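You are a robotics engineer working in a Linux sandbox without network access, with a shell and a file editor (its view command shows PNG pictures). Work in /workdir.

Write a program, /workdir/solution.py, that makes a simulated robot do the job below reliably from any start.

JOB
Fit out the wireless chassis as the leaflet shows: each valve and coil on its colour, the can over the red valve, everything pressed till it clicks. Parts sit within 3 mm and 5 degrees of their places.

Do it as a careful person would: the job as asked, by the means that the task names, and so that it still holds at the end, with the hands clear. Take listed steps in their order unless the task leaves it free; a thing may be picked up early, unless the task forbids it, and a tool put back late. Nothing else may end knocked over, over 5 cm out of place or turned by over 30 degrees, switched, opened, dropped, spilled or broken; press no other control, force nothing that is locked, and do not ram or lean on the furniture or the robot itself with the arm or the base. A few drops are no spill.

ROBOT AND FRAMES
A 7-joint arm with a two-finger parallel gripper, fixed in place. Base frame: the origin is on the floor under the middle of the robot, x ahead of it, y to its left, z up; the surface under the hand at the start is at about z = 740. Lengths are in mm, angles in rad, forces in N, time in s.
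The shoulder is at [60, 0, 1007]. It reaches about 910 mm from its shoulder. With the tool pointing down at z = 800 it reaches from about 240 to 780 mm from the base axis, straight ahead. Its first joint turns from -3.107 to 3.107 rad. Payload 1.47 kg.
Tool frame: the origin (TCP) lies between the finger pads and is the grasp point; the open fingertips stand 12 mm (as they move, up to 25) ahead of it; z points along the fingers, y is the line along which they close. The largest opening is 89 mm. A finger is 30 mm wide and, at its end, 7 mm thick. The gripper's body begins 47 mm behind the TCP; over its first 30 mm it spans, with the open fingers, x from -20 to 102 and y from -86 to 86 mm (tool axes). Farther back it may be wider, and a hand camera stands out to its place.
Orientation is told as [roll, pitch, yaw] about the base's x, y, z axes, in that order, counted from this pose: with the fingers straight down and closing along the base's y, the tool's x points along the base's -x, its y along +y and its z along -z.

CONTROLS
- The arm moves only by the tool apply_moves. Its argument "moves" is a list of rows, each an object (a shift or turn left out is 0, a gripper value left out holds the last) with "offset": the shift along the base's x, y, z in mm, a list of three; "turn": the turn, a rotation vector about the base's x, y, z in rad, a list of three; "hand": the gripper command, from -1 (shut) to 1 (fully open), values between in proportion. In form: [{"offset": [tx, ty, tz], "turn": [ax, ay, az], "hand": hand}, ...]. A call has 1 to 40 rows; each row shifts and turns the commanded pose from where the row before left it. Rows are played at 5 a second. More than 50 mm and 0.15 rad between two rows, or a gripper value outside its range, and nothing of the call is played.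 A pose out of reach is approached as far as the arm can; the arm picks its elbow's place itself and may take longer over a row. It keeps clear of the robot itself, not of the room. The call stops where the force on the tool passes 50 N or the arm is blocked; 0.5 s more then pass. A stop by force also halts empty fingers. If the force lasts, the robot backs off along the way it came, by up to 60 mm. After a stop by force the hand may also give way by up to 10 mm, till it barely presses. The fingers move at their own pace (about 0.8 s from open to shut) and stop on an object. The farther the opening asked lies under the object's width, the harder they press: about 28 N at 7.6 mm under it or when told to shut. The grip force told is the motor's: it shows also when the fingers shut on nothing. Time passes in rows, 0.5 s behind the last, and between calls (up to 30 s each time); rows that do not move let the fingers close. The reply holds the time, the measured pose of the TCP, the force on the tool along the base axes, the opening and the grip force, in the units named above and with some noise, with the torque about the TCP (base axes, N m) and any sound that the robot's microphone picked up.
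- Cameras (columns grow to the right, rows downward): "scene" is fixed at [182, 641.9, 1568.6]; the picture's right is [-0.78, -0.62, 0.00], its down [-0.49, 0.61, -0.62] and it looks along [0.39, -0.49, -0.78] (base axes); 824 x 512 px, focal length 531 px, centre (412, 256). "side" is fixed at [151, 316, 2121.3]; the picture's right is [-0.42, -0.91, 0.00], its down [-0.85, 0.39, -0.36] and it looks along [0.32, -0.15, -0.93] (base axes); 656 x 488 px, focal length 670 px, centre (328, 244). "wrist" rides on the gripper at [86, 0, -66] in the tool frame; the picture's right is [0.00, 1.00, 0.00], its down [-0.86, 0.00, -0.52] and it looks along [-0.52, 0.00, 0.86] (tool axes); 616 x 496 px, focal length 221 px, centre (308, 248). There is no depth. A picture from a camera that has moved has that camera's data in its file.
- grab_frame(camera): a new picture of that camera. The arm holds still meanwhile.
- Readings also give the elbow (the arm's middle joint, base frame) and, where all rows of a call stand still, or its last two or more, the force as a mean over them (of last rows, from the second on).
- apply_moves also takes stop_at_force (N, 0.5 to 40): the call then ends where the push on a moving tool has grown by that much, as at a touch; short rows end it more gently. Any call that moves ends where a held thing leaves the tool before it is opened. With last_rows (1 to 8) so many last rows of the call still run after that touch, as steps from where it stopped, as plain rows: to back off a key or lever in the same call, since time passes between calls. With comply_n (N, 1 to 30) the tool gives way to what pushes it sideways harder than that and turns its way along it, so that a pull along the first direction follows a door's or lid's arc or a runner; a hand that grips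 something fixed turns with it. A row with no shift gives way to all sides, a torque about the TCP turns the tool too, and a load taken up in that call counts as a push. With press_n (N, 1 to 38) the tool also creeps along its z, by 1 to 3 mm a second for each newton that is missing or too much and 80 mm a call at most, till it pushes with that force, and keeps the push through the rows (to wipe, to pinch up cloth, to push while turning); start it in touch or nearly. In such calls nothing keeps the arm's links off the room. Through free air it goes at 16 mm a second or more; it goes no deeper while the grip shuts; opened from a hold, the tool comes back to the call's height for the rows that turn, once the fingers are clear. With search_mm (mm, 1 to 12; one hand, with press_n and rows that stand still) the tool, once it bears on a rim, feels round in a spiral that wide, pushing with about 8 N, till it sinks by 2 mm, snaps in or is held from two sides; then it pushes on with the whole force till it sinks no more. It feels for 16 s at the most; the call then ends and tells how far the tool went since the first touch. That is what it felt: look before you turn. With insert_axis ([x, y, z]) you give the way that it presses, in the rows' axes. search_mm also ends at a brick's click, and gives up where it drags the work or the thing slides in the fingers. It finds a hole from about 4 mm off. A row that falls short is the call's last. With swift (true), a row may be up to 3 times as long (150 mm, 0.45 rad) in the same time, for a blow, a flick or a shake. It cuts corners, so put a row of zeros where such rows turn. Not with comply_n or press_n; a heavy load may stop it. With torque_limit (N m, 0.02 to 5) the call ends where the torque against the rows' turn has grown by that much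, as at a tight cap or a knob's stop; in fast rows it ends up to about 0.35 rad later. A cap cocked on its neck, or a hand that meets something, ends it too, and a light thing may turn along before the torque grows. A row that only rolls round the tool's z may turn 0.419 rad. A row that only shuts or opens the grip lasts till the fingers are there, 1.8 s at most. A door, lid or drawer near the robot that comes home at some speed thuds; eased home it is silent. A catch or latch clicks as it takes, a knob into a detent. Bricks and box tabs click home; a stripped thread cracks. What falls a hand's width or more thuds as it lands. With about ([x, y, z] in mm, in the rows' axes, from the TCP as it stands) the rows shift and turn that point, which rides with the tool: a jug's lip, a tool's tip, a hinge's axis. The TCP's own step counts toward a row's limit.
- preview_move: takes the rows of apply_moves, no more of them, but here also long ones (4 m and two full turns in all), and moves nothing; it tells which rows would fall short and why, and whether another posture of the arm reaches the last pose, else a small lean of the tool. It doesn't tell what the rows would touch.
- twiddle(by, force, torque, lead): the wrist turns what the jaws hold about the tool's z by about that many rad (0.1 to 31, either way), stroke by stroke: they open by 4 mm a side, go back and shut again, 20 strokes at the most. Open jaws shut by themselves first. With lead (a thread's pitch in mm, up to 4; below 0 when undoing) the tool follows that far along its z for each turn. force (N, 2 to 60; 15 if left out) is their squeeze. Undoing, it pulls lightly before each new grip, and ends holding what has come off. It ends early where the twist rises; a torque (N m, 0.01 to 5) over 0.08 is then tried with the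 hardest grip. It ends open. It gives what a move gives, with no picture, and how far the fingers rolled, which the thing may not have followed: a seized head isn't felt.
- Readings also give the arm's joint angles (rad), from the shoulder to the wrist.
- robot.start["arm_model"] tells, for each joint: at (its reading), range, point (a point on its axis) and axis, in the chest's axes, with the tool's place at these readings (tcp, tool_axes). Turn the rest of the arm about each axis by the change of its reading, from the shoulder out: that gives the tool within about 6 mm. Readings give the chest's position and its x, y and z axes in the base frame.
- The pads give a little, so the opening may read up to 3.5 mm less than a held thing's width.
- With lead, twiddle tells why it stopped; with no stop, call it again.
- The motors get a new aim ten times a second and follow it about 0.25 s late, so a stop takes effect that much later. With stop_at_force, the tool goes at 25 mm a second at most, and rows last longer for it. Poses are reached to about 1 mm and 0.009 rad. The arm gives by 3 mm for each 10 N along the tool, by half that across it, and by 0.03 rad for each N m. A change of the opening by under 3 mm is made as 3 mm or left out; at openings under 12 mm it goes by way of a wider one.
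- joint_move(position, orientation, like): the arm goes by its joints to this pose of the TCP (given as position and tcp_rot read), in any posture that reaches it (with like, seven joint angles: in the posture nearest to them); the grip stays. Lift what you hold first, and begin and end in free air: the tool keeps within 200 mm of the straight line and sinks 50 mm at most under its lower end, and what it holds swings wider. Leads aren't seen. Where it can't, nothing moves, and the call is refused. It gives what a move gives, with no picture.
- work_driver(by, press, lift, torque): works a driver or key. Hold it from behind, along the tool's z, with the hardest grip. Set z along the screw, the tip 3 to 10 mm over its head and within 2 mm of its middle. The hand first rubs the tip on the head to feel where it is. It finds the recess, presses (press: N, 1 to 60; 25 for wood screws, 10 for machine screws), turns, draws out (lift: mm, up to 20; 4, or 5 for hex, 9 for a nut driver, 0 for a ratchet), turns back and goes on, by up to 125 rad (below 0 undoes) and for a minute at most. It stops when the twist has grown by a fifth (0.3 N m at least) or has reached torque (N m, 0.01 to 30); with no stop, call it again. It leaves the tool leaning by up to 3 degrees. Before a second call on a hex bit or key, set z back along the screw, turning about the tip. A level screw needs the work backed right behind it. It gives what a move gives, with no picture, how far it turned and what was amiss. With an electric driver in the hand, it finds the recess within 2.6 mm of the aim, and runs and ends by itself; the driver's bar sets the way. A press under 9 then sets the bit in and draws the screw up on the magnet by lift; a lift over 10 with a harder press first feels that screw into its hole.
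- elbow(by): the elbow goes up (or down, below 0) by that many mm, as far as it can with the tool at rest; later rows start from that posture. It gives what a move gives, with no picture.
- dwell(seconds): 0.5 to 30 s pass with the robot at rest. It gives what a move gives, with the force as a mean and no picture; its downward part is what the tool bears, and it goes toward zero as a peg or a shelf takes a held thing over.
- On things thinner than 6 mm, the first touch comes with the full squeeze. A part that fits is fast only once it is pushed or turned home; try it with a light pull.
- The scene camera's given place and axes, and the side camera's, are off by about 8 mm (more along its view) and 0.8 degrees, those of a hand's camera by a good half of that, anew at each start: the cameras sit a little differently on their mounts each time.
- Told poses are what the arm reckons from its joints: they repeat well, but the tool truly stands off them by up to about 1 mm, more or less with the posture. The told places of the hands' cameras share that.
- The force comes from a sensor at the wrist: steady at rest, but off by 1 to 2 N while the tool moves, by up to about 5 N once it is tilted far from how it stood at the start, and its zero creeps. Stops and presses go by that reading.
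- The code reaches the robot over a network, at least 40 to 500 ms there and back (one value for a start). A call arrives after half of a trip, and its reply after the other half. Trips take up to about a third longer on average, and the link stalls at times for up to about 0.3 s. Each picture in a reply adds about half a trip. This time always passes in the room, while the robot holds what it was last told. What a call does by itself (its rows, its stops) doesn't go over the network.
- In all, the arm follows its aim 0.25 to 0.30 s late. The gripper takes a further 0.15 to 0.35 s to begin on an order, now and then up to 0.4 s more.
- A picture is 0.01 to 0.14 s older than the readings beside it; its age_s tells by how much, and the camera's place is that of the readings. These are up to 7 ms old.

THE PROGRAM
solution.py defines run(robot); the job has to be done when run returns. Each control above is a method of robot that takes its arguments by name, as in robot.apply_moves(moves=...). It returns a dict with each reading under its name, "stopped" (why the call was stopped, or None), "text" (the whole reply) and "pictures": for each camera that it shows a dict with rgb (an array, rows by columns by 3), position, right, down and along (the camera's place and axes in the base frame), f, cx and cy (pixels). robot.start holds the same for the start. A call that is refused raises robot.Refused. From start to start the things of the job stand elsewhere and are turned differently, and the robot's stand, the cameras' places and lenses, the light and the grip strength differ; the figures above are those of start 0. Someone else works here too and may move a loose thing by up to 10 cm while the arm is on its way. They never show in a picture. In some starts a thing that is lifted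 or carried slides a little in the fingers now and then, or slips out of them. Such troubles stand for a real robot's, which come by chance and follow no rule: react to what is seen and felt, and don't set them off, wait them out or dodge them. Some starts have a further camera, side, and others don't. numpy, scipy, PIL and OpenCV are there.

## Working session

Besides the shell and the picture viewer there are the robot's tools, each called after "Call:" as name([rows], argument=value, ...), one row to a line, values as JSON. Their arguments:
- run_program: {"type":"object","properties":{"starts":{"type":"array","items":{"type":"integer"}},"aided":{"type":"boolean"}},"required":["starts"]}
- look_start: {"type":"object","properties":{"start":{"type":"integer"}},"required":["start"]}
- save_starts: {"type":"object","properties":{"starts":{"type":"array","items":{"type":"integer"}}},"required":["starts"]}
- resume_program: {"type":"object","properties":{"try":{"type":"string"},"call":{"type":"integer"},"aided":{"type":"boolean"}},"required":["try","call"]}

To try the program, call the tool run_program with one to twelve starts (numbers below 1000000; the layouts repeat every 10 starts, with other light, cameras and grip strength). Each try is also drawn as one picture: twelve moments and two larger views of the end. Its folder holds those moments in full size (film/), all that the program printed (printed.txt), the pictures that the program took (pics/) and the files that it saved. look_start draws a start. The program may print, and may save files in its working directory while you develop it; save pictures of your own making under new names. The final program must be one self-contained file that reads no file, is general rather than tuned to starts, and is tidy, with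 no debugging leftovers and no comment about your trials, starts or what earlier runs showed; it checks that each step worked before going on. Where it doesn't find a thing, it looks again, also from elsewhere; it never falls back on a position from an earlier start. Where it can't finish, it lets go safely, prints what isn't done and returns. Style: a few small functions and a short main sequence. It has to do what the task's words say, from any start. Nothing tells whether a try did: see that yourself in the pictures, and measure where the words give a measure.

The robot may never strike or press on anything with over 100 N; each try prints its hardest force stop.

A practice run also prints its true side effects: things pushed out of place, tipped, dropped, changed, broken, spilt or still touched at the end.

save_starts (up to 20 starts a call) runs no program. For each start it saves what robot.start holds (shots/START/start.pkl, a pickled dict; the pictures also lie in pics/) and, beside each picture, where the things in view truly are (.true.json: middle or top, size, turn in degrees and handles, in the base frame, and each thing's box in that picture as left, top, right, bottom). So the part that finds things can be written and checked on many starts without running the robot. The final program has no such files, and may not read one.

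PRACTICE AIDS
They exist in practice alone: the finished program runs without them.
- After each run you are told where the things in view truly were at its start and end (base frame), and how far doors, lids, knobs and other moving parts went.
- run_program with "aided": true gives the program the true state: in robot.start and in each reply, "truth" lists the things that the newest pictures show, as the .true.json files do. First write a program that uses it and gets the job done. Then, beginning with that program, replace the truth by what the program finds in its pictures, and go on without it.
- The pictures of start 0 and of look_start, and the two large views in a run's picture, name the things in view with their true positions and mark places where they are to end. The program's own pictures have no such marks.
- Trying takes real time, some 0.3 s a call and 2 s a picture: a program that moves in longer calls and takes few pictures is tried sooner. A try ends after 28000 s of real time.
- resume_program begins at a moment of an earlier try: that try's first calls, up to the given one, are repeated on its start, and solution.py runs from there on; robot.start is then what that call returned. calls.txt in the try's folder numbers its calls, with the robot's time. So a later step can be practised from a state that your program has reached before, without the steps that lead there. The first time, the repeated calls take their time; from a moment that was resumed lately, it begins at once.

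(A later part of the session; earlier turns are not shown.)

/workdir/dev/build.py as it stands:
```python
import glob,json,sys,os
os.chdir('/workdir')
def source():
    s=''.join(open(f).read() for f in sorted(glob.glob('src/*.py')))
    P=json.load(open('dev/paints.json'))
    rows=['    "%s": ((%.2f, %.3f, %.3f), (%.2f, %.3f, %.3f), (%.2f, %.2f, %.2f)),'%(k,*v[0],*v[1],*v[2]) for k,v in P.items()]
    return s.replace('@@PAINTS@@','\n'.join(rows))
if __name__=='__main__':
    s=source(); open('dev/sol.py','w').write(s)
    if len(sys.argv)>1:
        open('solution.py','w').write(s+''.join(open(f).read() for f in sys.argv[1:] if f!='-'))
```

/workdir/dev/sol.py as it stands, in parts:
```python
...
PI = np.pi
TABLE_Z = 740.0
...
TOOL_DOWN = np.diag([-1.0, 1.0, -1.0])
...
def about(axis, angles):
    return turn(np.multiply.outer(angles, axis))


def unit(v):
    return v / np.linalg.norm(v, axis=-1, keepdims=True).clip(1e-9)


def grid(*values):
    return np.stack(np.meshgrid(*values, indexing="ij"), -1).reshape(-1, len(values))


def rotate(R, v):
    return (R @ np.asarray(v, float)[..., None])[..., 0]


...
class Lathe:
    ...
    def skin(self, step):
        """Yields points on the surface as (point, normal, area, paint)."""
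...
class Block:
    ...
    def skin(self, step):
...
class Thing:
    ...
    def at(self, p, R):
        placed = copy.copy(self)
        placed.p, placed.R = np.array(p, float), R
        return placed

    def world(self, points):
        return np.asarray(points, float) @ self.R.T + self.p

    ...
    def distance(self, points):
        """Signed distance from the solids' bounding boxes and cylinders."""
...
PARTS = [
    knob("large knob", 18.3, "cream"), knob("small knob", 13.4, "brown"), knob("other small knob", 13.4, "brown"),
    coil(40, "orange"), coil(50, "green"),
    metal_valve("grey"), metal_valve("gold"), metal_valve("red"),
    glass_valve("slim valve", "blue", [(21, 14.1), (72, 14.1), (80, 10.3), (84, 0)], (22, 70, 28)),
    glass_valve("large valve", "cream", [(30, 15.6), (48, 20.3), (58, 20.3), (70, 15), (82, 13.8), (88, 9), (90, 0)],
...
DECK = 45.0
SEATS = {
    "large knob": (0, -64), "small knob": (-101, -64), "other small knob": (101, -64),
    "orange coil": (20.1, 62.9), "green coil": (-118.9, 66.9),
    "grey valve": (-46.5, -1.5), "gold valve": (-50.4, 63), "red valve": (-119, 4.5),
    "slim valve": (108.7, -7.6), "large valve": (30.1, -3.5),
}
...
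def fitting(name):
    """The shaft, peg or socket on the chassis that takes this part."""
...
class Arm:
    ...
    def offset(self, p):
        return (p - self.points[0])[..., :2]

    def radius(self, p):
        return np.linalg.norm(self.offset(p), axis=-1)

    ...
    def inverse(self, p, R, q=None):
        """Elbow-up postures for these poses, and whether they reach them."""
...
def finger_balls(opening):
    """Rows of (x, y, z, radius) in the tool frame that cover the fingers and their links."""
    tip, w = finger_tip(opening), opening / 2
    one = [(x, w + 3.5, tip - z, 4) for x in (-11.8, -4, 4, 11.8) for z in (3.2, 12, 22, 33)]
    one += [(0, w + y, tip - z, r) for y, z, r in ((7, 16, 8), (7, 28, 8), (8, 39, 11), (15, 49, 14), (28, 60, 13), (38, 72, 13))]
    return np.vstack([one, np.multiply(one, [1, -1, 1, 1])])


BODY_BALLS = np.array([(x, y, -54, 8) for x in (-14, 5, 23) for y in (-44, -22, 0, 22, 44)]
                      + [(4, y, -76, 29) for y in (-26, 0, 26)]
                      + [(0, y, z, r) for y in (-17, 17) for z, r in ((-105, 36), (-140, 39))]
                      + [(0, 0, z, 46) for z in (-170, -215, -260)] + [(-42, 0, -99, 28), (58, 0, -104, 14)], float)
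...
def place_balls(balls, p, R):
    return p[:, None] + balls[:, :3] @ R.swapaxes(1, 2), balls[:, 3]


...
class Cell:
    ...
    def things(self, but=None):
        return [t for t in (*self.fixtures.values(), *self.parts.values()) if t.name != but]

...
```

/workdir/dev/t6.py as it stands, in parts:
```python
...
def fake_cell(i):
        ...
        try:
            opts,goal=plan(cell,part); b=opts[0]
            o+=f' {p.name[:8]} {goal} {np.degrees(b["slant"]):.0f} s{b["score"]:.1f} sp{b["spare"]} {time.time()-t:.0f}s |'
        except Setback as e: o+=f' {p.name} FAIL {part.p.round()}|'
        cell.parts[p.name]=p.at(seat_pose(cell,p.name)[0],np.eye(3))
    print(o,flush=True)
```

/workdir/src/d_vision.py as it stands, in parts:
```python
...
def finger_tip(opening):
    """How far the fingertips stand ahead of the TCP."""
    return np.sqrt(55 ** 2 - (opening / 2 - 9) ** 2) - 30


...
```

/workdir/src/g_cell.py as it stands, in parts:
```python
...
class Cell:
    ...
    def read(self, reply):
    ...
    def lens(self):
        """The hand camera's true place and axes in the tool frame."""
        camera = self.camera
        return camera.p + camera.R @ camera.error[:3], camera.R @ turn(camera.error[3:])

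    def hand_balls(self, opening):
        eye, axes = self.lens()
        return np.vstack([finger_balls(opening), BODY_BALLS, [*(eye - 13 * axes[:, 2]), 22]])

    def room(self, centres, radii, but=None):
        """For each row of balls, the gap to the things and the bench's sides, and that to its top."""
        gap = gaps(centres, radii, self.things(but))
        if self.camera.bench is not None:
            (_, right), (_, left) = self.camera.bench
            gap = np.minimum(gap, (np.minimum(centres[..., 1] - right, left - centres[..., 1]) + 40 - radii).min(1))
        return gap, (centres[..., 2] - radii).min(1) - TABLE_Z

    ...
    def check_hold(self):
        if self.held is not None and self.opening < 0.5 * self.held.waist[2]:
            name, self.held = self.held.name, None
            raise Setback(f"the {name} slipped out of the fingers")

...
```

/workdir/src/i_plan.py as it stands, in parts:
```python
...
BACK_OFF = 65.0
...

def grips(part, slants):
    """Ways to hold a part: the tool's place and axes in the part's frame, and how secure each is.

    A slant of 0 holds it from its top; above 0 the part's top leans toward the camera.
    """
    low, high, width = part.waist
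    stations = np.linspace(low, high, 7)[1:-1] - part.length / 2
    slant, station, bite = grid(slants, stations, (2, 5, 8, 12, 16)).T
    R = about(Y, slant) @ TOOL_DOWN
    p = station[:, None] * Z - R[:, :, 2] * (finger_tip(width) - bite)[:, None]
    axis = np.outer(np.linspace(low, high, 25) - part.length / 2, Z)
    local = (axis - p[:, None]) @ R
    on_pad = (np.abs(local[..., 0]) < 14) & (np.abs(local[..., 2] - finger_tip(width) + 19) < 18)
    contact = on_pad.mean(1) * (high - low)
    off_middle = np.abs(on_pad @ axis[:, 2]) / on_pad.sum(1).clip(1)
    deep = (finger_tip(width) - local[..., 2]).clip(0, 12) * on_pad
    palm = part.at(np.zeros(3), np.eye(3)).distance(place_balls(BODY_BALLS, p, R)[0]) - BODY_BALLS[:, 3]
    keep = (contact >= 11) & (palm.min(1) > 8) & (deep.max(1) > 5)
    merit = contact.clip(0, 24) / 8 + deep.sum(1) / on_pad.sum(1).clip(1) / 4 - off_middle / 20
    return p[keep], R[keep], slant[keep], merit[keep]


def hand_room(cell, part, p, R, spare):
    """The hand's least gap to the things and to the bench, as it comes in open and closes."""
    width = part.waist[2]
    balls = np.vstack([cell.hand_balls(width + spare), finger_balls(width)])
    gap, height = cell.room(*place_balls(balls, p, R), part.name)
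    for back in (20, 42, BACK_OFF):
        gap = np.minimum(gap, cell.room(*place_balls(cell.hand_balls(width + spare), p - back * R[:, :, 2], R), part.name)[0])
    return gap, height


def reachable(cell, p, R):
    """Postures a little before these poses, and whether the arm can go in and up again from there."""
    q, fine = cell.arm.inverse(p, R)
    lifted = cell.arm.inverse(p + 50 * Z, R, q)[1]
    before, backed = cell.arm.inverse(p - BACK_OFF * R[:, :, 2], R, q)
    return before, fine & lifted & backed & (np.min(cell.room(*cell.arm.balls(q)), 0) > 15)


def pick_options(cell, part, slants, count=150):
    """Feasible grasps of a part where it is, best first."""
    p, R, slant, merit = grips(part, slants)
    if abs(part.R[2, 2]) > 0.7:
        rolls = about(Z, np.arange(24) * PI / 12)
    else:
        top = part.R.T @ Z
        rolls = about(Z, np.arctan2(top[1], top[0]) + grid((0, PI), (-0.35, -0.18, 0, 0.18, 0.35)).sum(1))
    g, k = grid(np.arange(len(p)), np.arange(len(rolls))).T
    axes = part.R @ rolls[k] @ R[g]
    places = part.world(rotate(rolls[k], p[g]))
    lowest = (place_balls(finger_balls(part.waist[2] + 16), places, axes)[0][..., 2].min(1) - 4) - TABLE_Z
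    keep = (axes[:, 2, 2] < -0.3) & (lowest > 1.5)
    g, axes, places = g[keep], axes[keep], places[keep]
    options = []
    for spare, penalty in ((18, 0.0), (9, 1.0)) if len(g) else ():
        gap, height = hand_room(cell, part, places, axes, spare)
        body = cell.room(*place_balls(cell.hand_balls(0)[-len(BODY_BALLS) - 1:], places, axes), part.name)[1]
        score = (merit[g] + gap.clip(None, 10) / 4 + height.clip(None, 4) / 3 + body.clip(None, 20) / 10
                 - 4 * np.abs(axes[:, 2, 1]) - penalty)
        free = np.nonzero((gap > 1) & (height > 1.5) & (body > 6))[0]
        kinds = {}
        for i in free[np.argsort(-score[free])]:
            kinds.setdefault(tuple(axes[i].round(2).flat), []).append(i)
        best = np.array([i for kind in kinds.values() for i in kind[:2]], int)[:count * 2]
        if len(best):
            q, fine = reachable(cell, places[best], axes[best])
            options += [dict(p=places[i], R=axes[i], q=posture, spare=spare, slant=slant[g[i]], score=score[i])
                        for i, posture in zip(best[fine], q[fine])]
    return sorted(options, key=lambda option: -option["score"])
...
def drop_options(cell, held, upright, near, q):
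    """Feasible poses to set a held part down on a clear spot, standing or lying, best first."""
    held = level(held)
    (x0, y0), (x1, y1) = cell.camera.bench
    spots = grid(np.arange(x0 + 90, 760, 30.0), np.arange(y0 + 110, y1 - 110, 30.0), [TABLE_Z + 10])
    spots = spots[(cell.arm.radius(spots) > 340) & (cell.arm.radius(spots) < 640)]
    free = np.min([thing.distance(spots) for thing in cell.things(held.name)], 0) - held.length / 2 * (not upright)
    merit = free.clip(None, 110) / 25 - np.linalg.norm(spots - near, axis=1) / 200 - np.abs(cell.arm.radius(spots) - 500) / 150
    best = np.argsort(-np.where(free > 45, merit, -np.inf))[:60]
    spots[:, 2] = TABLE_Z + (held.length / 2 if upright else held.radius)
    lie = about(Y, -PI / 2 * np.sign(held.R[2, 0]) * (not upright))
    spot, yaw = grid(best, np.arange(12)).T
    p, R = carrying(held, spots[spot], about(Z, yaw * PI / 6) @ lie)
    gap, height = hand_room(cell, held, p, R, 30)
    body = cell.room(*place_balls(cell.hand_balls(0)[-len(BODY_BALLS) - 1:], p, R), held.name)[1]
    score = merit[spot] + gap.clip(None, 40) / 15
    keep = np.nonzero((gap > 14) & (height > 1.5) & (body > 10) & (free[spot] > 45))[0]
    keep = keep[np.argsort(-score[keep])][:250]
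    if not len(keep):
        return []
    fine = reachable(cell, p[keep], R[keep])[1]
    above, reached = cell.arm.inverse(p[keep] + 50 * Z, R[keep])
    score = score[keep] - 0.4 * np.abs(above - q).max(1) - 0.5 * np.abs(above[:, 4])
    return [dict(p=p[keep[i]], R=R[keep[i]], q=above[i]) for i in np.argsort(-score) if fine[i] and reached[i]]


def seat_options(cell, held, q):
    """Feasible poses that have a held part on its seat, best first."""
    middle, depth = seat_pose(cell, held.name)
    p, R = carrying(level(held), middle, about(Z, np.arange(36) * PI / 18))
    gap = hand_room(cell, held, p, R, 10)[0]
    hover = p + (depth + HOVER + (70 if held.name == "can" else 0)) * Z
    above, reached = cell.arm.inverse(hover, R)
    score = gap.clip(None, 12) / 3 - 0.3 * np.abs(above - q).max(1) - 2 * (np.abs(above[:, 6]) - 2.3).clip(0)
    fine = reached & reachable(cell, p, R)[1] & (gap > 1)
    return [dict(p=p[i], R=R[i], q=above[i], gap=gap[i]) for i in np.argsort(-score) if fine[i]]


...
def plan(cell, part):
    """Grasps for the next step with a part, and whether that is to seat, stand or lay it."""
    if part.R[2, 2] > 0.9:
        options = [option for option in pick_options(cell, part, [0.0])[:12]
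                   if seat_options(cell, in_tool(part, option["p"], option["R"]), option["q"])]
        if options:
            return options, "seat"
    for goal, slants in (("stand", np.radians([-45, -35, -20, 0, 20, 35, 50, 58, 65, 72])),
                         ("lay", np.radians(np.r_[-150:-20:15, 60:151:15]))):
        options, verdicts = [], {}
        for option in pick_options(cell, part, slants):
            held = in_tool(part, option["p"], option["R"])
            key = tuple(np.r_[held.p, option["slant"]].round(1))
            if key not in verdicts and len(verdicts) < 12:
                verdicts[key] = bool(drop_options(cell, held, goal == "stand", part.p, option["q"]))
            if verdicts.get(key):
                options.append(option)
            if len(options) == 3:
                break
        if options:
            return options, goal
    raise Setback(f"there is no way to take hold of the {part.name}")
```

```bash
cd /workdir && python3 - <<'E'
import re
s=open('src/i_plan.py').read()
a=s.index('def grips'); b=s.index('def hand_room')
s=s[:a]+'''def grips(cell, part, slants, standing):
    """Ways to hold a part: the tool's place and axes in the part's frame, and how secure each is.

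    A slant of 0 holds it from its top; above 0 the part's top leans toward the camera.
    With standing, the hand has to stay above the part's foot.
    """
    low, high, width = part.waist
    stations = np.linspace(low, high, 9)[1:-1] - part.length / 2
    slant, station, bite = grid(slants, stations, (-2, 0, 2, 4, 6, 8, 10, 13, 16)).T
    R = about(Y, slant) @ TOOL_DOWN
    p = station[:, None] * Z - R[:, :, 2] * (finger_tip(width) - bite)[:, None]
    axis = np.outer(np.linspace(low, high, 41) - part.length / 2, Z)
    local = (axis - p[:, None]) @ R
    inside = np.minimum(15 - np.abs(local[..., 0]), 18 - np.abs(local[..., 2] - finger_tip(width) + 18))
    on_pad = inside > 1
    contact = on_pad.mean(1) * (high - low)
    off_middle = np.abs(on_pad @ axis[:, 2]) / on_pad.sum(1).clip(1)
    palm = part.at(np.zeros(3), np.eye(3)).distance(place_balls(BODY_BALLS, p, R)[0]) - BODY_BALLS[:, 3]
    keep = (contact >= 11) & (palm.min(1) > 8) & (inside.max(1) > 5)
    merit = contact.clip(0, 24) / 8 + inside.max(1).clip(0, 11) / 3 - off_middle / 20
    if standing:
        fingers, body = hand_heights(cell, width, p, R) + part.length / 2
        keep &= (fingers > 3) & (body > 8)
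        merit += body.clip(None, 20) / 10
    return p[keep], R[keep], slant[keep], merit[keep]


def hand_heights(cell, width, p, R):
    """The lowest z of the fingers, as they close on this width, and of the rest of the hand."""
    groups = np.vstack([finger_balls(width), finger_balls(width + 20)]), cell.body_balls()
    return np.array([(place_balls(balls, p, R)[0][..., 2] - balls[:, 3]).min(1) for balls in groups])


'''+s[b:]
a=s.index('def hand_room'); b=s.index('def reachable')
s=s[:a]+'''def hand_room(cell, part, p, R, spare):
    """The hand's least gap to the things, as it comes in open and closes."""
    width = part.waist[2]
    opened = cell.hand_balls(width + spare)
    balls = np.vstack([finger_balls(width)] + [opened - [0, 0, back, 0] for back in (0, 20, 42, BACK_OFF)])
    return cell.room(*place_balls(balls, p, R), part.name)[0]


'''+s[b:]
s=s.replace('''def pick_options(cell, part, slants, count=150):''','''def pick_options(cell, part, slants, standing, count=150):''')
s=s.replace('grips(part, slants)','grips(cell, part, slants, standing)')
a=s.index('    lowest = (place_balls'); b=s.index('        kinds = {}')
s=s[:a]+'''    fingers, body = hand_heights(cell, part.waist[2], places, axes) - TABLE_Z
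    merit = merit[g] + fingers.clip(None, 4) / 2 + body.clip(None, 20) / 10 - 4 * np.abs(axes[:, 2, 1])
    keep = np.nonzero((axes[:, 2, 2] < -0.3) & (fingers > 1.5) & (body > 8))[0]
    keep = keep[np.argsort(-merit[keep])][:2500]
    g, axes, places, merit = g[keep], axes[keep], places[keep], merit[keep]
    options = []
    for spare, penalty in ((18, 0.0), (9, 1.0)) if len(g) else ():
        gap = hand_room(cell, part, places, axes, spare)
        score = merit + gap.clip(None, 10) / 4 - penalty
        free = np.nonzero(gap > 1)[0]
'''+s[b:]
s=s.replace('''    gap, height = hand_room(cell, held, p, R, 30)
    body = cell.room(*place_balls(cell.hand_balls(0)[-len(BODY_BALLS) - 1:], p, R), held.name)[1]
''','''    gap = hand_room(cell, held, p, R, 30)
    fingers, body = hand_heights(cell, held.waist[2], p, R) - TABLE_Z
''').replace('(height > 1.5) & (body > 10)','(fingers > 0.5) & (body > 4)')
s=s.replace('hand_room(cell, held, p, R, 10)[0]','hand_room(cell, held, p, R, 10)')
s=s.replace('pick_options(cell, part, [0.0])','pick_options(cell, part, [0.0], True)').replace('pick_options(cell, part, slants):','pick_options(cell, part, slants, goal == "stand"):')
s=s.replace('[-45, -35, -20, 0, 20, 35, 50, 58, 65, 72]','[-45, -40, -35, -30, -15, 0, 20, 35, 50, 54, 58, 62, 66, 70]')
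open('src/i_plan.py','w').write(s)
s=open('src/g_cell.py').read()
s=s.replace('''    def hand_balls(self, opening):
        eye, axes = self.lens()
        return np.vstack([finger_balls(opening), BODY_BALLS, [*(eye - 13 * axes[:, 2]), 22]])
''','''    def body_balls(self):
        eye, axes = self.lens()
        return np.vstack([BODY_BALLS, [*(eye - 13 * axes[:, 2]), 22]])

    def hand_balls(self, opening):
        return np.vstack([finger_balls(opening), self.body_balls()])
''')
open('src/g_cell.py','w').write(s)
E
python3 dev/build.py; cd dev; export OMP_NUM_THREADS=1 OPENBLAS_NUM_THREADS=1; (python3 t6.py 10 11 12 13 14 > /tmp/a.txt 2>&1 &  python3 t6.py 15 16 17 18 19 > /tmp/b.txt 2>&1; wait); cat /tmp/a.txt /tmp/b.txt
```

```text
10: large kn seat 0 s13.7 sp18 1s | small kn seat 0 s13.7 sp18 1s | other sm seat 0 s13.7 sp18 1s | orange c stand 58 s13.6 sp18 1s | green co stand 66 s13.6 sp18 1s | grey val stand 62 s11.7 sp18 1s | gold val stand 70 s13.3 sp18 1s | red valv seat 0 s15.1 sp18 1s | slim valve FAIL [ 601. -246.  759.]| large va stand 70 s13.5 sp18 1s | can stand 54 s15.1 sp18 1s |
11: large kn seat 0 s13.7 sp18 1s | small kn stand -15 s13.4 sp18 1s | other sm seat 0 s13.7 sp18 1s | orange c stand 62 s13.6 sp18 1s | green co stand 58 s14.0 sp18 1s | grey valve FAIL [ 736. -172.  756.]| gold val stand 62 s14.3 sp18 1s | red valve FAIL [ 720. -246.  756.]| slim valve FAIL [ 637. -400.  755.]| large va stand 62 s13.5 sp18 1s | can stand 54 s15.1 sp18 1s |
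12: large kn seat 0 s13.7 sp18 1s | small kn seat 0 s13.7 sp18 1s | other sm stand -15 s13.4 sp18 1s | orange coil FAIL [794. 431. 755.]| green co stand 58 s14.3 sp18 1s | grey val stand 62 s12.1 sp18 1s | gold val stand 66 s14.2 sp18 1s | red valv stand 66 s14.5 sp18 1s | slim valve FAIL [ 706. -383.  754.]| large va stand 62 s13.5 sp18 1s | can stand 70 s13.6 sp18 2s |
13: large kn seat 0 s13.7 sp18 1s | small kn seat 0 s13.7 sp18 1s | other sm seat 0 s13.7 sp18 1s | orange c stand 62 s11.6 sp18 1s | green coil FAIL [727. -45. 756.]| grey val stand 66 s13.1 sp18 1s | gold val stand 66 s14.5 sp18 1s | red valv stand -35 s14.4 sp18 1s | slim val stand 66 s14.3 sp18 1s | large va stand 70 s12.7 sp18 1s | can FAIL [801. 332. 762.]|
14: large kn seat 0 s13.7 sp18 1s | small kn seat 0 s13.7 sp18 1s | other sm seat 0 s13.7 sp18 1s | orange coil FAIL [736. 330. 756.]| green co stand 62 s13.0 sp18 1s | grey valve FAIL [ 693. -156.  756.]| gold val stand 66 s13.4 sp18 1s | red valv stand 62 s14.4 sp18 1s | slim valve FAIL [725. -42. 754.]| large va stand 70 s13.5 sp18 1s | can stand 70 s14.5 sp18 2s |
15: large knob FAIL [833. 354. 750.]| small kn seat 0 s13.7 sp18 1s | other sm seat 0 s13.7 sp18 1s | orange c stand 62 s14.5 sp18 1s | green co stand 70 s12.9 sp18 1s | grey val stand 66 s14.5 sp18 1s | gold valve FAIL [ 749. -237.  757.]| red valv stand 62 s14.4 sp18 1s | slim valve FAIL [ 455. -189.  755.]| large va stand 70 s13.5 sp18 2s | can stand -40 s15.1 sp18 1s |
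16: large kn seat 0 s13.7 sp18 1s | small kn stand -15 s13.4 sp18 1s | other sm seat 0 s13.7 sp18 1s | orange c stand 58 s13.6 sp18 1s | green co stand 70 s12.1 sp18 1s | grey valve FAIL [ 652. -399.  756.]| gold val stand 62 s14.3 sp18 1s | red valv stand 66 s13.2 sp18 1s | slim val stand 66 s13.6 sp18 1s | large va stand 70 s12.5 sp18 1s | can FAIL [615. 572. 762.]|
17: large kn seat 0 s13.7 sp18 1s | small kn seat 0 s13.7 sp18 1s | other sm seat 0 s13.7 sp18 1s | orange coil FAIL [785. 386. 755.]| green coil FAIL [627. 421. 756.]| grey val stand 62 s14.3 sp18 1s | gold valve FAIL [ 709. -403.  756.]| red valv stand 62 s14.4 sp18 1s | slim val stand 66 s12.1 sp18 1s | large va stand 70 s13.5 sp18 1s | can stand 54 s15.1 sp18 1s |
18: large kn seat 0 s13.7 sp18 1s | small kn seat 0 s13.7 sp18 1s | other sm stand -15 s13.4 sp18 1s | orange c stand 58 s11.9 sp18 1s | green co stand 66 s12.7 sp18 1s | grey valve FAIL [ 700. -259.  757.]| gold val stand 62 s7.6 sp18 1s | red valv stand 66 s14.6 sp18 1s | slim val stand 66 s13.9 sp18 1s | large va stand 70 s12.7 sp18 2s | can FAIL [695. 317. 763.]|
19: large kn seat 0 s13.7 sp18 1s | small kn seat 0 s13.7 sp18 1s | other sm stand 20 s12.9 sp18 1s | orange c stand 62 s14.1 sp18 1s | green co stand -40 s13.9 sp18 1s | grey val stand -35 s14.5 sp18 1s | gold valve FAIL [ 740. -243.  757.]| red valve FAIL [ 731. -316.  757.]| slim val stand 70 s13.4 sp18 1s | large va stand 54 s13.5 sp18 1s | can stand 54 s15.1 sp18 1s |
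```

```bash
cd /workdir && sed -i 's/lie = about(Y, -PI \/ 2 \* np.sign/lie = about(Y, PI \/ 2 * np.sign/' src/i_plan.py && sed -i 's/np.r_\[-150:-20:15, 60:151:15\]/np.r_[-150:-20:10, 60:151:10]/' src/i_plan.py && python3 dev/build.py; cd dev; export OMP_NUM_THREADS=1 OPENBLAS_NUM_THREADS=1; (python3 t6.py 10 11 12 13 14 > /tmp/a.txt 2>&1 &  python3 t6.py 15 16 17 18 19 > /tmp/b.txt 2>&1; wait); cat /tmp/a.txt /tmp/b.txt | tr '|' '\n' | grep -E "FAIL|lay|^1"
```

```text
10: large kn seat 0 s13.7 sp18 1s 
 slim val lay 140 s11.7 sp18 2s 
11: large kn seat 0 s13.7 sp18 1s 
 grey val lay 90 s12.7 sp18 2s 
 red valv lay -90 s11.5 sp18 1s 
 slim val lay 90 s10.3 sp9 1s 
12: large kn seat 0 s13.7 sp18 1s 
 orange c lay 140 s11.5 sp18 1s 
 slim val lay -100 s12.2 sp18 1s 
13: large kn seat 0 s13.7 sp18 1s 
 green co lay 90 s12.8 sp18 2s 
 can lay 130 s11.7 sp18 2s 
14: large kn seat 0 s13.7 sp18 1s 
 orange c lay 100 s12.8 sp18 1s 
 grey val lay 90 s12.7 sp18 1s 
 slim val lay 90 s12.2 sp18 1s 
15: large kn lay -40 s9.1 sp18 1s 
 gold val lay 100 s12.8 sp18 2s 
 slim val lay -90 s12.7 sp18 2s 
16: large kn seat 0 s13.7 sp18 1s 
 grey valve FAIL [ 652. -399.  756.]
 can lay 140 s13.1 sp18 2s 
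17: large kn seat 0 s13.7 sp18 1s 
 orange coil FAIL [785. 386. 755.]
 green co lay -100 s12.9 sp18 1s 
 gold val lay 120 s12.4 sp18 1s 
18: large kn seat 0 s13.7 sp18 1s 
 grey val lay 90 s9.2 sp18 2s 
 can lay 130 s13.1 sp18 2s 
19: large kn seat 0 s13.7 sp18 1s 
 gold val lay 100 s11.2 sp18 2s 
 red valv lay -100 s13.0 sp18 2s 
```

```bash
cd /workdir/dev && export OMP_NUM_THREADS=1 OPENBLAS_NUM_THREADS=1 && cat > t8.py <<'E'
from t6 import *
def topview(cell,f):
    im=np.full((760,1500,3),255,np.uint8)
    P=lambda p:(int(750-p[1]),int(1060-p[0]))
    for t in cell.things():
        pts=t.world(t.skin[0])
        for p,pa in zip(pts,t.skin[3]): cv2.circle(im,P(p),2,(0,0,0) if t.name in cell.fixtures else (200,80,0),-1)
        cv2.putText(im,t.name,P(t.p+[-25,20,0]),0,.5,(0,0,255))
        if t.name in cell.parts: cv2.line(im,P(t.p),P(t.world(Z*70)),(0,160,0),2)
    for r in (720,810,880): cv2.circle(im,P([60,0]),r,(0,200,200))
    return im
ims=[topview(fake_cell(i),0) for i in map(int,sys.argv[1:])]
cv2.imwrite('v/a.png',np.vstack(ims))
E
python3 t8.py 16 17
```

```text
(no output)
```

View /workdir/v/a.png

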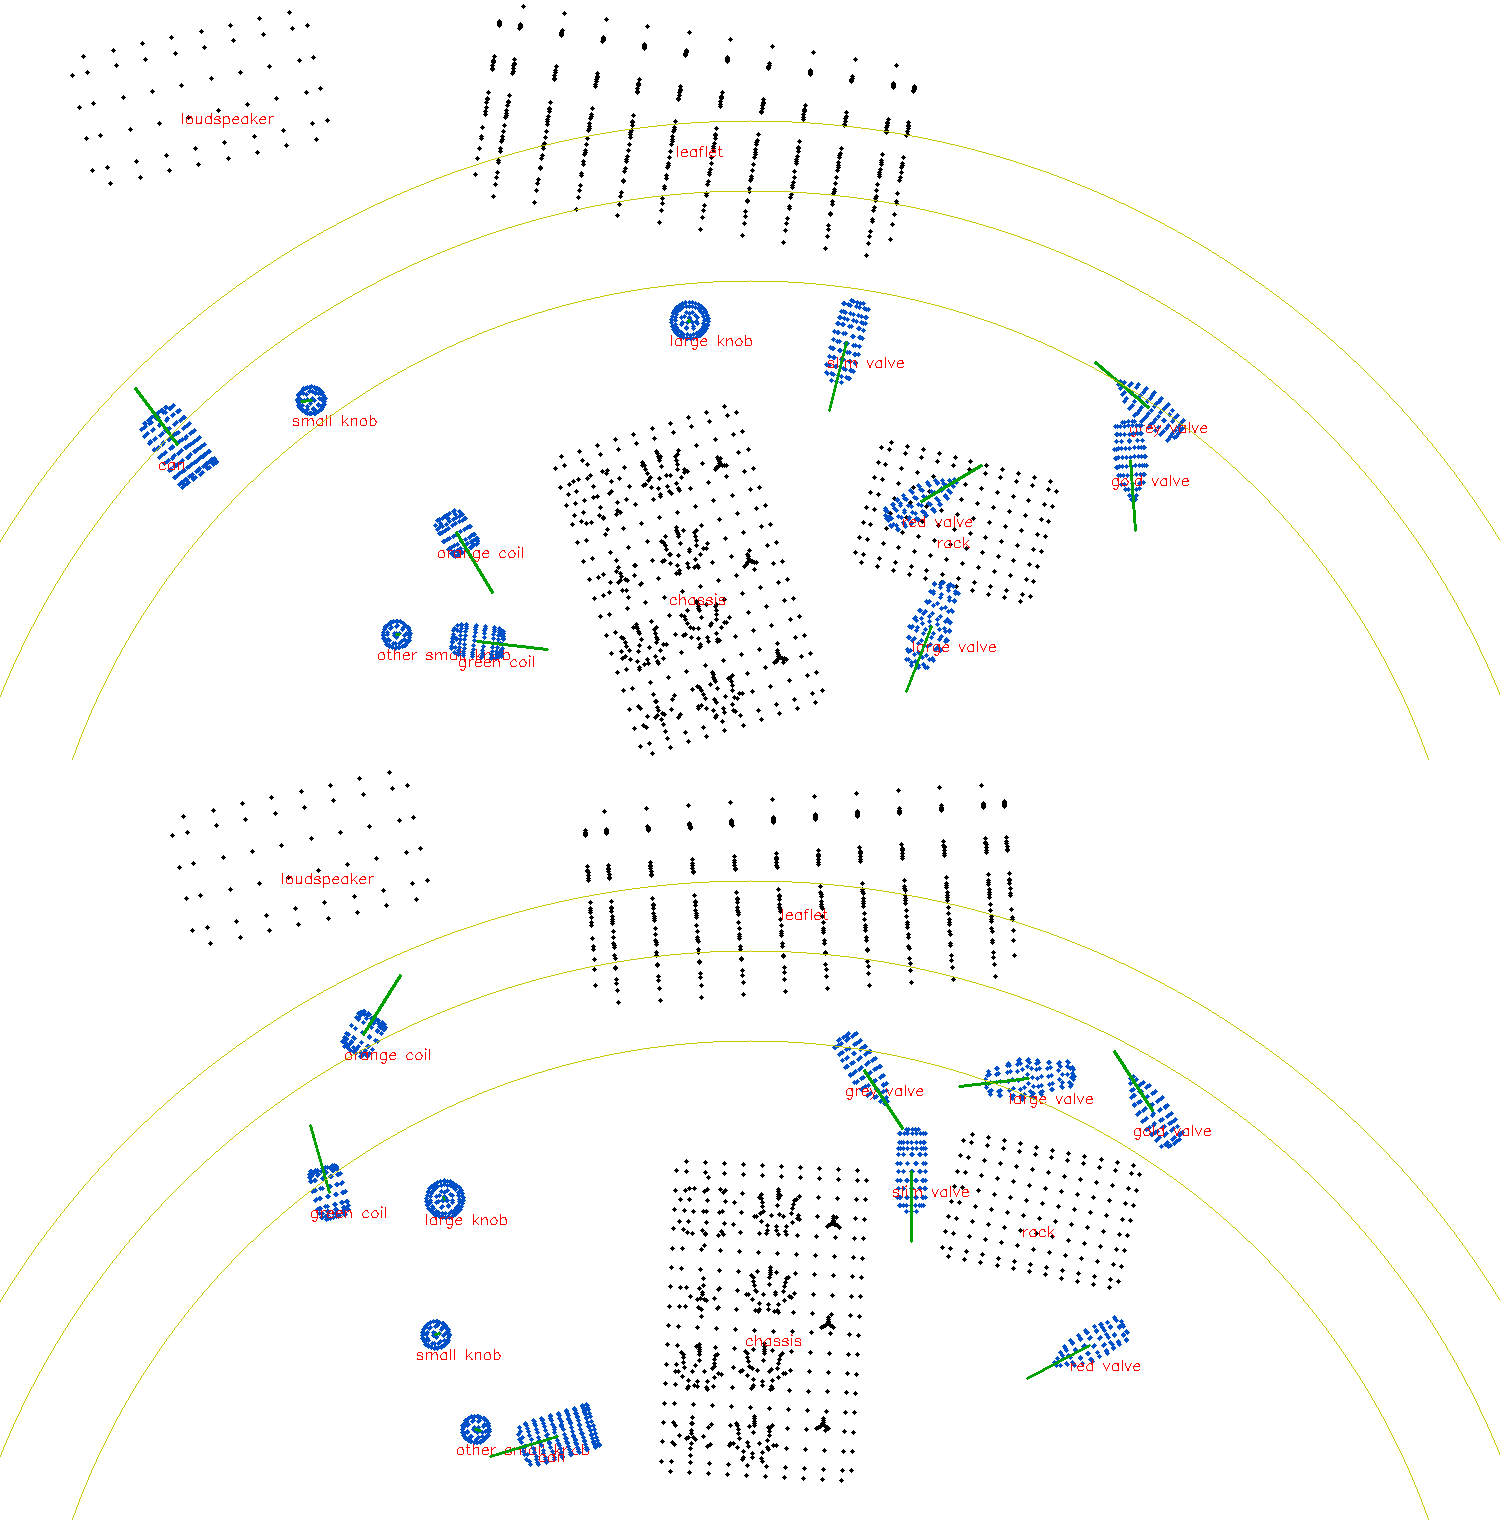

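```bash
cd /workdir && cat > src/i_plan.py <<'E'

# ---------------------------------------------------------------- planning

BACK_OFF, HOVER = 65.0, 14.0
STAND_SLANTS = np.radians([-45, -40, -35, -30, -15, 0, 20, 35, 42, 50, 54, 58, 62, 66, 70])
LAY_SLANTS = np.radians(np.r_[-150:-20:10, 60:151:10])


def seat_pose(cell, name):
    """Where a part's middle is to end, and how far it goes over or into its fitting."""
    part = next(part for part in PARTS if part.name == name)
    floor, depth = {"knob": (2.0, 12.0), "coil": (0.8, 17.6), "valve": (1.2, 9.3), "can": (0.8, 9.7)}[name.split()[-1]]
    where = SEATS["red valve" if name == "can" else name]
    return cell.fixtures["chassis"].world([*where, DECK + floor + part.length / 2]), depth


def hand_heights(cell, width, p, R):
    """The lowest z of the fingers, as they close on this width, and of the rest of the hand."""
    groups = np.vstack([finger_balls(width), finger_balls(min(width + 20, 89))]), cell.body_balls()
    return np.array([(place_balls(balls, p, R)[0][..., 2] - balls[:, 3]).min(1) for balls in groups])


def hand_room(cell, name, width, spare, p, R):
    """The hand's least gap to the other things, as it comes in open and closes."""
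    opened = cell.hand_balls(min(width + spare, 89))
    balls = np.vstack([finger_balls(width)] + [opened - [0, 0, back, 0] for back in (0, 20, 42, BACK_OFF)])
    return cell.room(*place_balls(balls, p, R), name)[0]


def side_grips(cell, part, slants, standing):
    """Ways to hold a part by its sides: tool places and axes in the part's frame, and their merits.

    A slant of 0 holds it from its top; above 0 the part's top leans toward the camera.
    With standing, the hand has to stay above the part's foot.
    """
    low, high, width = part.waist
    slant, station, bite = grid(slants, np.arange(low - 8, high + 13, 4.0), (-2, 0, 2, 4, 6, 8, 10, 13, 16)).T
    R = about(Y, slant) @ TOOL_DOWN
    p = (station - part.length / 2)[:, None] * Z - R[:, :, 2] * (finger_tip(width) - bite)[:, None]
    axis = np.outer(np.linspace(low, high, 41) - part.length / 2, Z)
    local = (axis - p[:, None]) @ R
    inside = np.minimum(15 - np.abs(local[..., 0]), 18 - np.abs(local[..., 2] - finger_tip(width) + 18))
    contact = (inside > 1).mean(1) * (high - low)
    off_middle = np.abs((inside > 1) @ axis[:, 2]) / (inside > 1).sum(1).clip(1)
    palm = part.at(np.zeros(3), np.eye(3)).distance(place_balls(BODY_BALLS, p, R)[0]) - BODY_BALLS[:, 3]
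    keep = (contact >= 11) & (palm.min(1) > 8) & (inside.max(1) > 5)
    merit = contact.clip(0, 24) / 8 + inside.max(1).clip(0, 11) / 3 - off_middle / 20
    if standing:
        fingers, body = hand_heights(cell, width, p, R) + part.length / 2
        keep &= (fingers > 3) & (body > 8)
        merit += body.clip(None, 20) / 10
    return p[keep], R[keep], merit[keep]


def side_grasps(cell, part, slants, standing):
    """The same in the base frame, from all round a standing part or from above a lying one."""
    p, R, merit = side_grips(cell, part, slants, standing)
    rolls = np.arange(24) * PI / 12
    if abs(part.R[2, 2]) < 0.7:
        rolls = np.arctan2(*part.R[2, 1::-1]) + grid((0, PI), (-0.35, -0.18, 0, 0.18, 0.35)).sum(1)
    g, k = grid(np.arange(len(p)), np.arange(len(rolls))).T
    rolls = about(Z, rolls)[k]
    return part.world(rotate(rolls, p[g])), part.R @ rolls @ R[g], merit[g], part.waist[2]


def end_grasps(part):
    """Grasps that close on the two ends of a part."""
    side, roll, bite = grid((-PI / 2, PI / 2), np.arange(36) * PI / 18, (2, 5, 8, 11)).T
    R = part.R @ about(Z, roll) @ about(X, side)
    return part.p - R[:, :, 2] * (finger_tip(part.length) - bite)[:, None], R, bite / 3, part.length


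def reachable(cell, p, R):
    """Postures a little before these poses, and whether the arm can go in and up again from there."""
    q, fine = cell.arm.inverse(p, R)
    lifted = cell.arm.inverse(p + 50 * Z, R, q)[1]
    before, backed = cell.arm.inverse(p - BACK_OFF * R[:, :, 2], R, q)
    return before, fine & lifted & backed & (np.min(cell.room(*cell.arm.balls(q)), 0) > 15)


def pick_options(cell, part, grasps):
    """Those of the grasps that are feasible, best first."""
    p, R, merit, width = grasps
    fingers, body = hand_heights(cell, width, p, R) - TABLE_Z
    merit = merit + fingers.clip(None, 4) / 2 + body.clip(None, 20) / 10 - 4 * np.abs(R[:, 2, 1])
    alike = {}
    for i in np.argsort(-merit):
        if R[i, 2, 2] < -0.3 and fingers[i] > 1.5 and body[i] > 8:
            alike.setdefault(tuple(R[i].round(2).flat), []).append(i)
    alike = list(alike.values())
    if not alike:
        return []
    in_reach = cell.arm.inverse(*(a[[group[0] for group in alike]] for a in (p, R)))[1]
    keep = np.array([i for group, fine in zip(alike, in_reach) if fine for i in group[:3] + group[3::5]], int)
    options = []
    for spare, penalty in ((18, 0.0), (9, 1.0)) if len(keep) else ():
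        gap = hand_room(cell, part.name, width, spare, p[keep], R[keep])
        score = merit[keep] + gap.clip(None, 10) / 4 - penalty
        best = [i for i in np.argsort(-score) if gap[i] > 1][:300]
        if best:
            q, fine = reachable(cell, p[keep[best]], R[keep[best]])
            options += [dict(p=p[keep[i]], R=R[keep[i]], q=posture, width=width, spare=spare, score=score[i])
                        for i, posture, good in zip(best, q, fine) if good]
    return sorted(options, key=lambda option: -option["score"])


def in_tool(part, p, R, width):
    """The part as it would be held: its pose in the tool frame, and the width between the pads."""
    held = part.at(R.T @ (part.p - p), R.T @ part.R)
    held.width = width
    return held


def in_base(held, p, R):
    return held.at(p + R @ held.p, R @ held.R)


def carrying(held, middles, yaws, upright=True):
    """Tool poses that have a held part standing, or lying under the hand, at these places."""
    axis, back = held.R[:, 2], -Z - 0.01 * X
    side = unit(np.cross(axis, back))
    R = about(Z, yaws) @ about(Y, 0.0 if upright else -PI / 2) @ np.array([np.cross(side, axis), side, axis])
    return middles - R @ held.p, R


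def drop_options(cell, held, upright, near, q):
    """Feasible poses to set a held part down on a clear spot, standing or lying, best first."""
    (x0, y0), (x1, y1) = cell.camera.bench
    spots = grid(np.arange(x0 + 90, 760, 30.0), np.arange(y0 + 110, y1 - 110, 30.0), [TABLE_Z + 10])
    spots = spots[(cell.arm.radius(spots) > 340) & (cell.arm.radius(spots) < 640)]
    free = np.min([thing.distance(spots) for thing in cell.things(held.name)], 0) - held.length / 2 * (not upright)
    merit = free.clip(None, 110) / 25 - np.linalg.norm(spots - near, axis=1) / 200 - np.abs(cell.arm.radius(spots) - 500) / 150
    spots[:, 2] = TABLE_Z + (held.length / 2 if upright else held.radius)
    spot, yaw = grid(np.argsort(-np.where(free > 45, merit, -np.inf))[:60], np.arange(12)).T
    p, R = carrying(held, spots[spot], yaw * PI / 6, upright)
    gap = hand_room(cell, held.name, held.width, 30, p, R)
    fingers, body = hand_heights(cell, held.width, p, R) - TABLE_Z
    score = merit[spot] + gap.clip(None, 40) / 15
    if not upright:
        score -= 1.5 * ((R @ held.R[:, 2])[:, :2] * unit(cell.arm.offset(p))).sum(1).clip(-0.5)
    keep = np.nonzero((gap > 14) & (fingers > 0) & (body > 4) & (free[spot] > 45))[0]
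    keep = keep[np.argsort(-score[keep])][:250]
    if not len(keep):
        return []
    fine = reachable(cell, p[keep], R[keep])[1]
    above, reached = cell.arm.inverse(p[keep] + 50 * Z, R[keep])
    score = score[keep] - 0.4 * np.abs(above - q).max(1) - 0.5 * np.abs(above[:, 4])
    return [dict(p=p[keep[i]], R=R[keep[i]], q=above[i]) for i in np.argsort(-score) if fine[i] and reached[i]]


def seat_options(cell, held, q):
    """Feasible poses that have a held part on its seat, best first."""
    middle, depth = seat_pose(cell, held.name)
    p, R = carrying(held, middle, np.arange(36) * PI / 18)
    gap = hand_room(cell, held.name, held.width, 10, p, R)
    above, reached = cell.arm.inverse(p + (depth + HOVER + (70 if held.name == "can" else 0)) * Z, R)
    score = gap.clip(None, 12) / 3 - 0.3 * np.abs(above - q).max(1) - 2 * (np.abs(above[:, 6]) - 2.3).clip(0)
    fine = reached & reachable(cell, p, R)[1] & (gap > 1)
    return [dict(p=p[i], R=R[i], q=above[i], gap=gap[i]) for i in np.argsort(-score) if fine[i]]


def plan(cell, part, goals=("seat", "stand", "lay")):
    """Grasps for the next step with a part, and which of the goals they serve; none if it is boxed in."""
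    upright = part.R[2, 2] > 0.9
    ways = [("seat", lambda: side_grasps(cell, part, [0.0], True))] * int(upright)
    ways += [("stand", lambda: side_grasps(cell, part, STAND_SLANTS, True)),
             ("lay", lambda: side_grasps(cell, part, LAY_SLANTS, False))]
    ways += [("lay", lambda: end_grasps(part))] * int(part.length < 80)
    for goal, grasps in ways:
        options, verdicts = [], {}
        for option in pick_options(cell, part, grasps()) if goal in goals else ():
            held = in_tool(part, option["p"], option["R"], option["width"])
            key = tuple(np.r_[held.p, held.R[:, 2]].round(1))
            if key not in verdicts and len(verdicts) < 10:
                verdicts[key] = bool(seat_options(cell, held, option["q"]) if goal == "seat" else
                                     drop_options(cell, held, goal == "stand", part.p, option["q"]))
            if verdicts.get(key):
                options.append(option)
            if len(options) == 4:
                break
        if options:
            return options, goal
    return [], None
E
sed -i 's/0.5 \* self.held.waist\[2\]/0.5 * self.held.width/' src/g_cell.py
python3 - <<'E'
s=open('/workdir/dev/t6.py').read()
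a=s.index("        try:"); b=s.index("        cell.parts[p.name]=p.at(seat")
s=s[:a]+'''        opts,goal=plan(cell,part)
        if opts:
            b=opts[0]; h=in_tool(part,b['p'],b['R'],0); sl=np.degrees(np.arctan2(h.R[0,2],-h.R[2,2]))
            o+=f' {p.name[:8]} {goal} {sl:.0f} w{b["width"]:.0f} s{b["score"]:.1f} sp{b["spare"]} {time.time()-t:.0f}s |'
        else: o+=f' {p.name} FAIL {part.p.round()}|'
'''+s[b:]
open('/workdir/dev/t6.py','w').write(s)
E
python3 dev/build.py; cd dev; export OMP_NUM_THREADS=1 OPENBLAS_NUM_THREADS=1; (python3 t6.py 10 11 12 13 14 > /tmp/a.txt 2>&1 &  python3 t6.py 15 16 17 18 19 > /tmp/b.txt 2>&1; wait); cat /tmp/a.txt /tmp/b.txt
```

```text
10: large kn seat 0 w37 s13.6 sp18 0s | small kn seat 0 w27 s13.6 sp18 0s | other sm seat 0 w27 s13.6 sp18 0s | orange c stand 58 w30 s13.6 sp18 1s | green co stand 66 w30 s13.7 sp18 1s | grey val stand 66 w30 s11.7 sp18 1s | gold val stand 70 w30 s13.2 sp18 1s | red valv seat 0 w30 s15.0 sp18 0s | slim val lay 110 w28 s11.9 sp18 1s | large va stand 66 w41 s13.5 sp18 1s | can stand 54 w44 s15.1 sp18 1s |
11: large kn seat 0 w37 s13.6 sp18 0s | small kn stand 50 w27 s13.6 sp18 1s | other sm seat 0 w27 s13.6 sp18 0s | orange c stand 62 w30 s13.6 sp18 1s | green co stand 58 w30 s14.0 sp18 1s | grey val lay 90 w30 s12.6 sp18 1s | gold val stand 62 w30 s14.3 sp18 1s | red valv lay 90 w30 s11.6 sp18 1s | slim val lay -90 w28 s10.4 sp9 1s | large va stand 70 w41 s13.5 sp18 1s | can stand -40 w44 s15.1 sp18 1s |
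12: large kn seat 0 w37 s13.6 sp18 0s | small kn seat 0 w27 s13.6 sp18 0s | other sm stand 50 w27 s13.6 sp18 1s | orange c lay 130 w30 s11.5 sp18 1s | green co stand 58 w30 s14.3 sp18 1s | grey val stand 70 w30 s13.2 sp18 0s | gold val stand 66 w30 s14.1 sp18 1s | red valv stand 66 w30 s14.4 sp18 1s | slim val lay 110 w28 s12.0 sp18 1s | large va stand 62 w41 s13.5 sp18 1s | can stand 70 w44 s13.6 sp18 1s |
13: large kn seat 0 w37 s13.6 sp18 0s | small kn seat 0 w27 s13.6 sp18 0s | other sm seat 0 w27 s13.6 sp18 0s | orange c stand 70 w30 s12.1 sp18 1s | green co lay 90 w30 s12.8 sp18 2s | grey val stand -35 w30 s13.0 sp18 1s | gold val stand 66 w30 s14.5 sp18 1s | red valv stand 58 w30 s14.4 sp18 1s | slim val stand 66 w28 s14.3 sp18 1s | large va stand 70 w41 s12.7 sp18 1s | can lay 150 w44 s12.7 sp18 1s |
14: large kn seat 0 w37 s13.6 sp18 0s | small kn seat 0 w27 s13.6 sp18 0s | other sm seat 0 w27 s13.6 sp18 0s | orange c lay 100 w30 s12.8 sp18 1s | green co stand 62 w30 s13.0 sp18 1s | grey val lay 90 w30 s12.7 sp18 1s | gold val stand 66 w30 s13.4 sp18 1s | red valv stand 62 w30 s14.3 sp18 1s | slim val lay 90 w28 s12.3 sp18 1s | large va stand 62 w41 s13.5 sp18 1s | can stand 66 w44 s14.7 sp18 1s |
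15: large kn stand 50 w37 s13.6 sp18 1s | small kn seat 0 w27 s13.6 sp18 0s | other sm seat 0 w27 s13.6 sp18 0s | orange c stand 58 w30 s14.5 sp18 1s | green co stand 70 w30 s12.8 sp18 1s | grey val stand 58 w30 s14.5 sp18 1s | gold val lay 110 w30 s12.6 sp18 1s | red valv stand 62 w30 s14.3 sp18 1s | slim val lay -90 w28 s12.8 sp18 2s | large va stand 70 w41 s13.5 sp18 2s | can stand -40 w44 s15.1 sp18 1s |
16: large kn seat 0 w37 s13.6 sp18 0s | small kn stand 50 w27 s13.6 sp18 0s | other sm seat 0 w27 s13.6 sp18 0s | orange c stand 58 w30 s13.6 sp18 1s | green co stand 70 w30 s12.1 sp18 1s | grey val lay 113 w78 s10.1 sp18 1s | gold val stand 62 w30 s14.3 sp18 1s | red valv stand 66 w30 s13.1 sp18 1s | slim val stand 66 w28 s13.7 sp18 1s | large va stand 70 w41 s12.5 sp18 1s | can lay 130 w44 s13.1 sp18 1s |
17: large kn seat 0 w37 s13.6 sp18 0s | small kn seat 0 w27 s13.6 sp18 0s | other sm seat 0 w27 s13.6 sp18 0s | orange c lay -178 w40 s7.7 sp18 1s | green co lay -100 w30 s12.8 sp18 1s | grey val stand 62 w30 s14.2 sp18 1s | gold val lay 120 w30 s12.4 sp18 1s | red valv stand 58 w30 s14.4 sp18 1s | slim val stand 66 w28 s12.1 sp18 1s | large va stand 70 w41 s13.5 sp18 1s | can stand 54 w44 s15.1 sp18 1s |
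18: large kn seat 0 w37 s13.6 sp18 0s | small kn seat 0 w27 s13.6 sp18 0s | other sm stand 50 w27 s13.6 sp18 0s | orange c stand 62 w30 s11.9 sp18 1s | green co stand 66 w30 s12.8 sp18 1s | grey val lay 90 w30 s9.2 sp18 1s | gold val stand 62 w30 s7.6 sp18 1s | red valv stand 66 w30 s14.5 sp18 1s | slim val stand 66 w28 s13.9 sp18 1s | large va stand 70 w41 s12.6 sp18 1s | can lay 130 w44 s13.1 sp18 2s |
19: large kn seat 0 w37 s13.6 sp18 0s | small kn seat 0 w27 s13.6 sp18 0s | other sm stand 50 w27 s13.6 sp18 0s | orange c stand 62 w30 s14.0 sp18 1s | green co stand 66 w30 s13.8 sp18 1s | grey val stand 58 w30 s14.5 sp18 1s | gold val lay 100 w30 s11.1 sp18 1s | red valv lay -100 w30 s12.9 sp18 1s | slim val stand 66 w28 s13.5 sp18 1s | large va stand 54 w41 s13.5 sp18 1s | can stand -40 w44 s15.1 sp18 1s |
```

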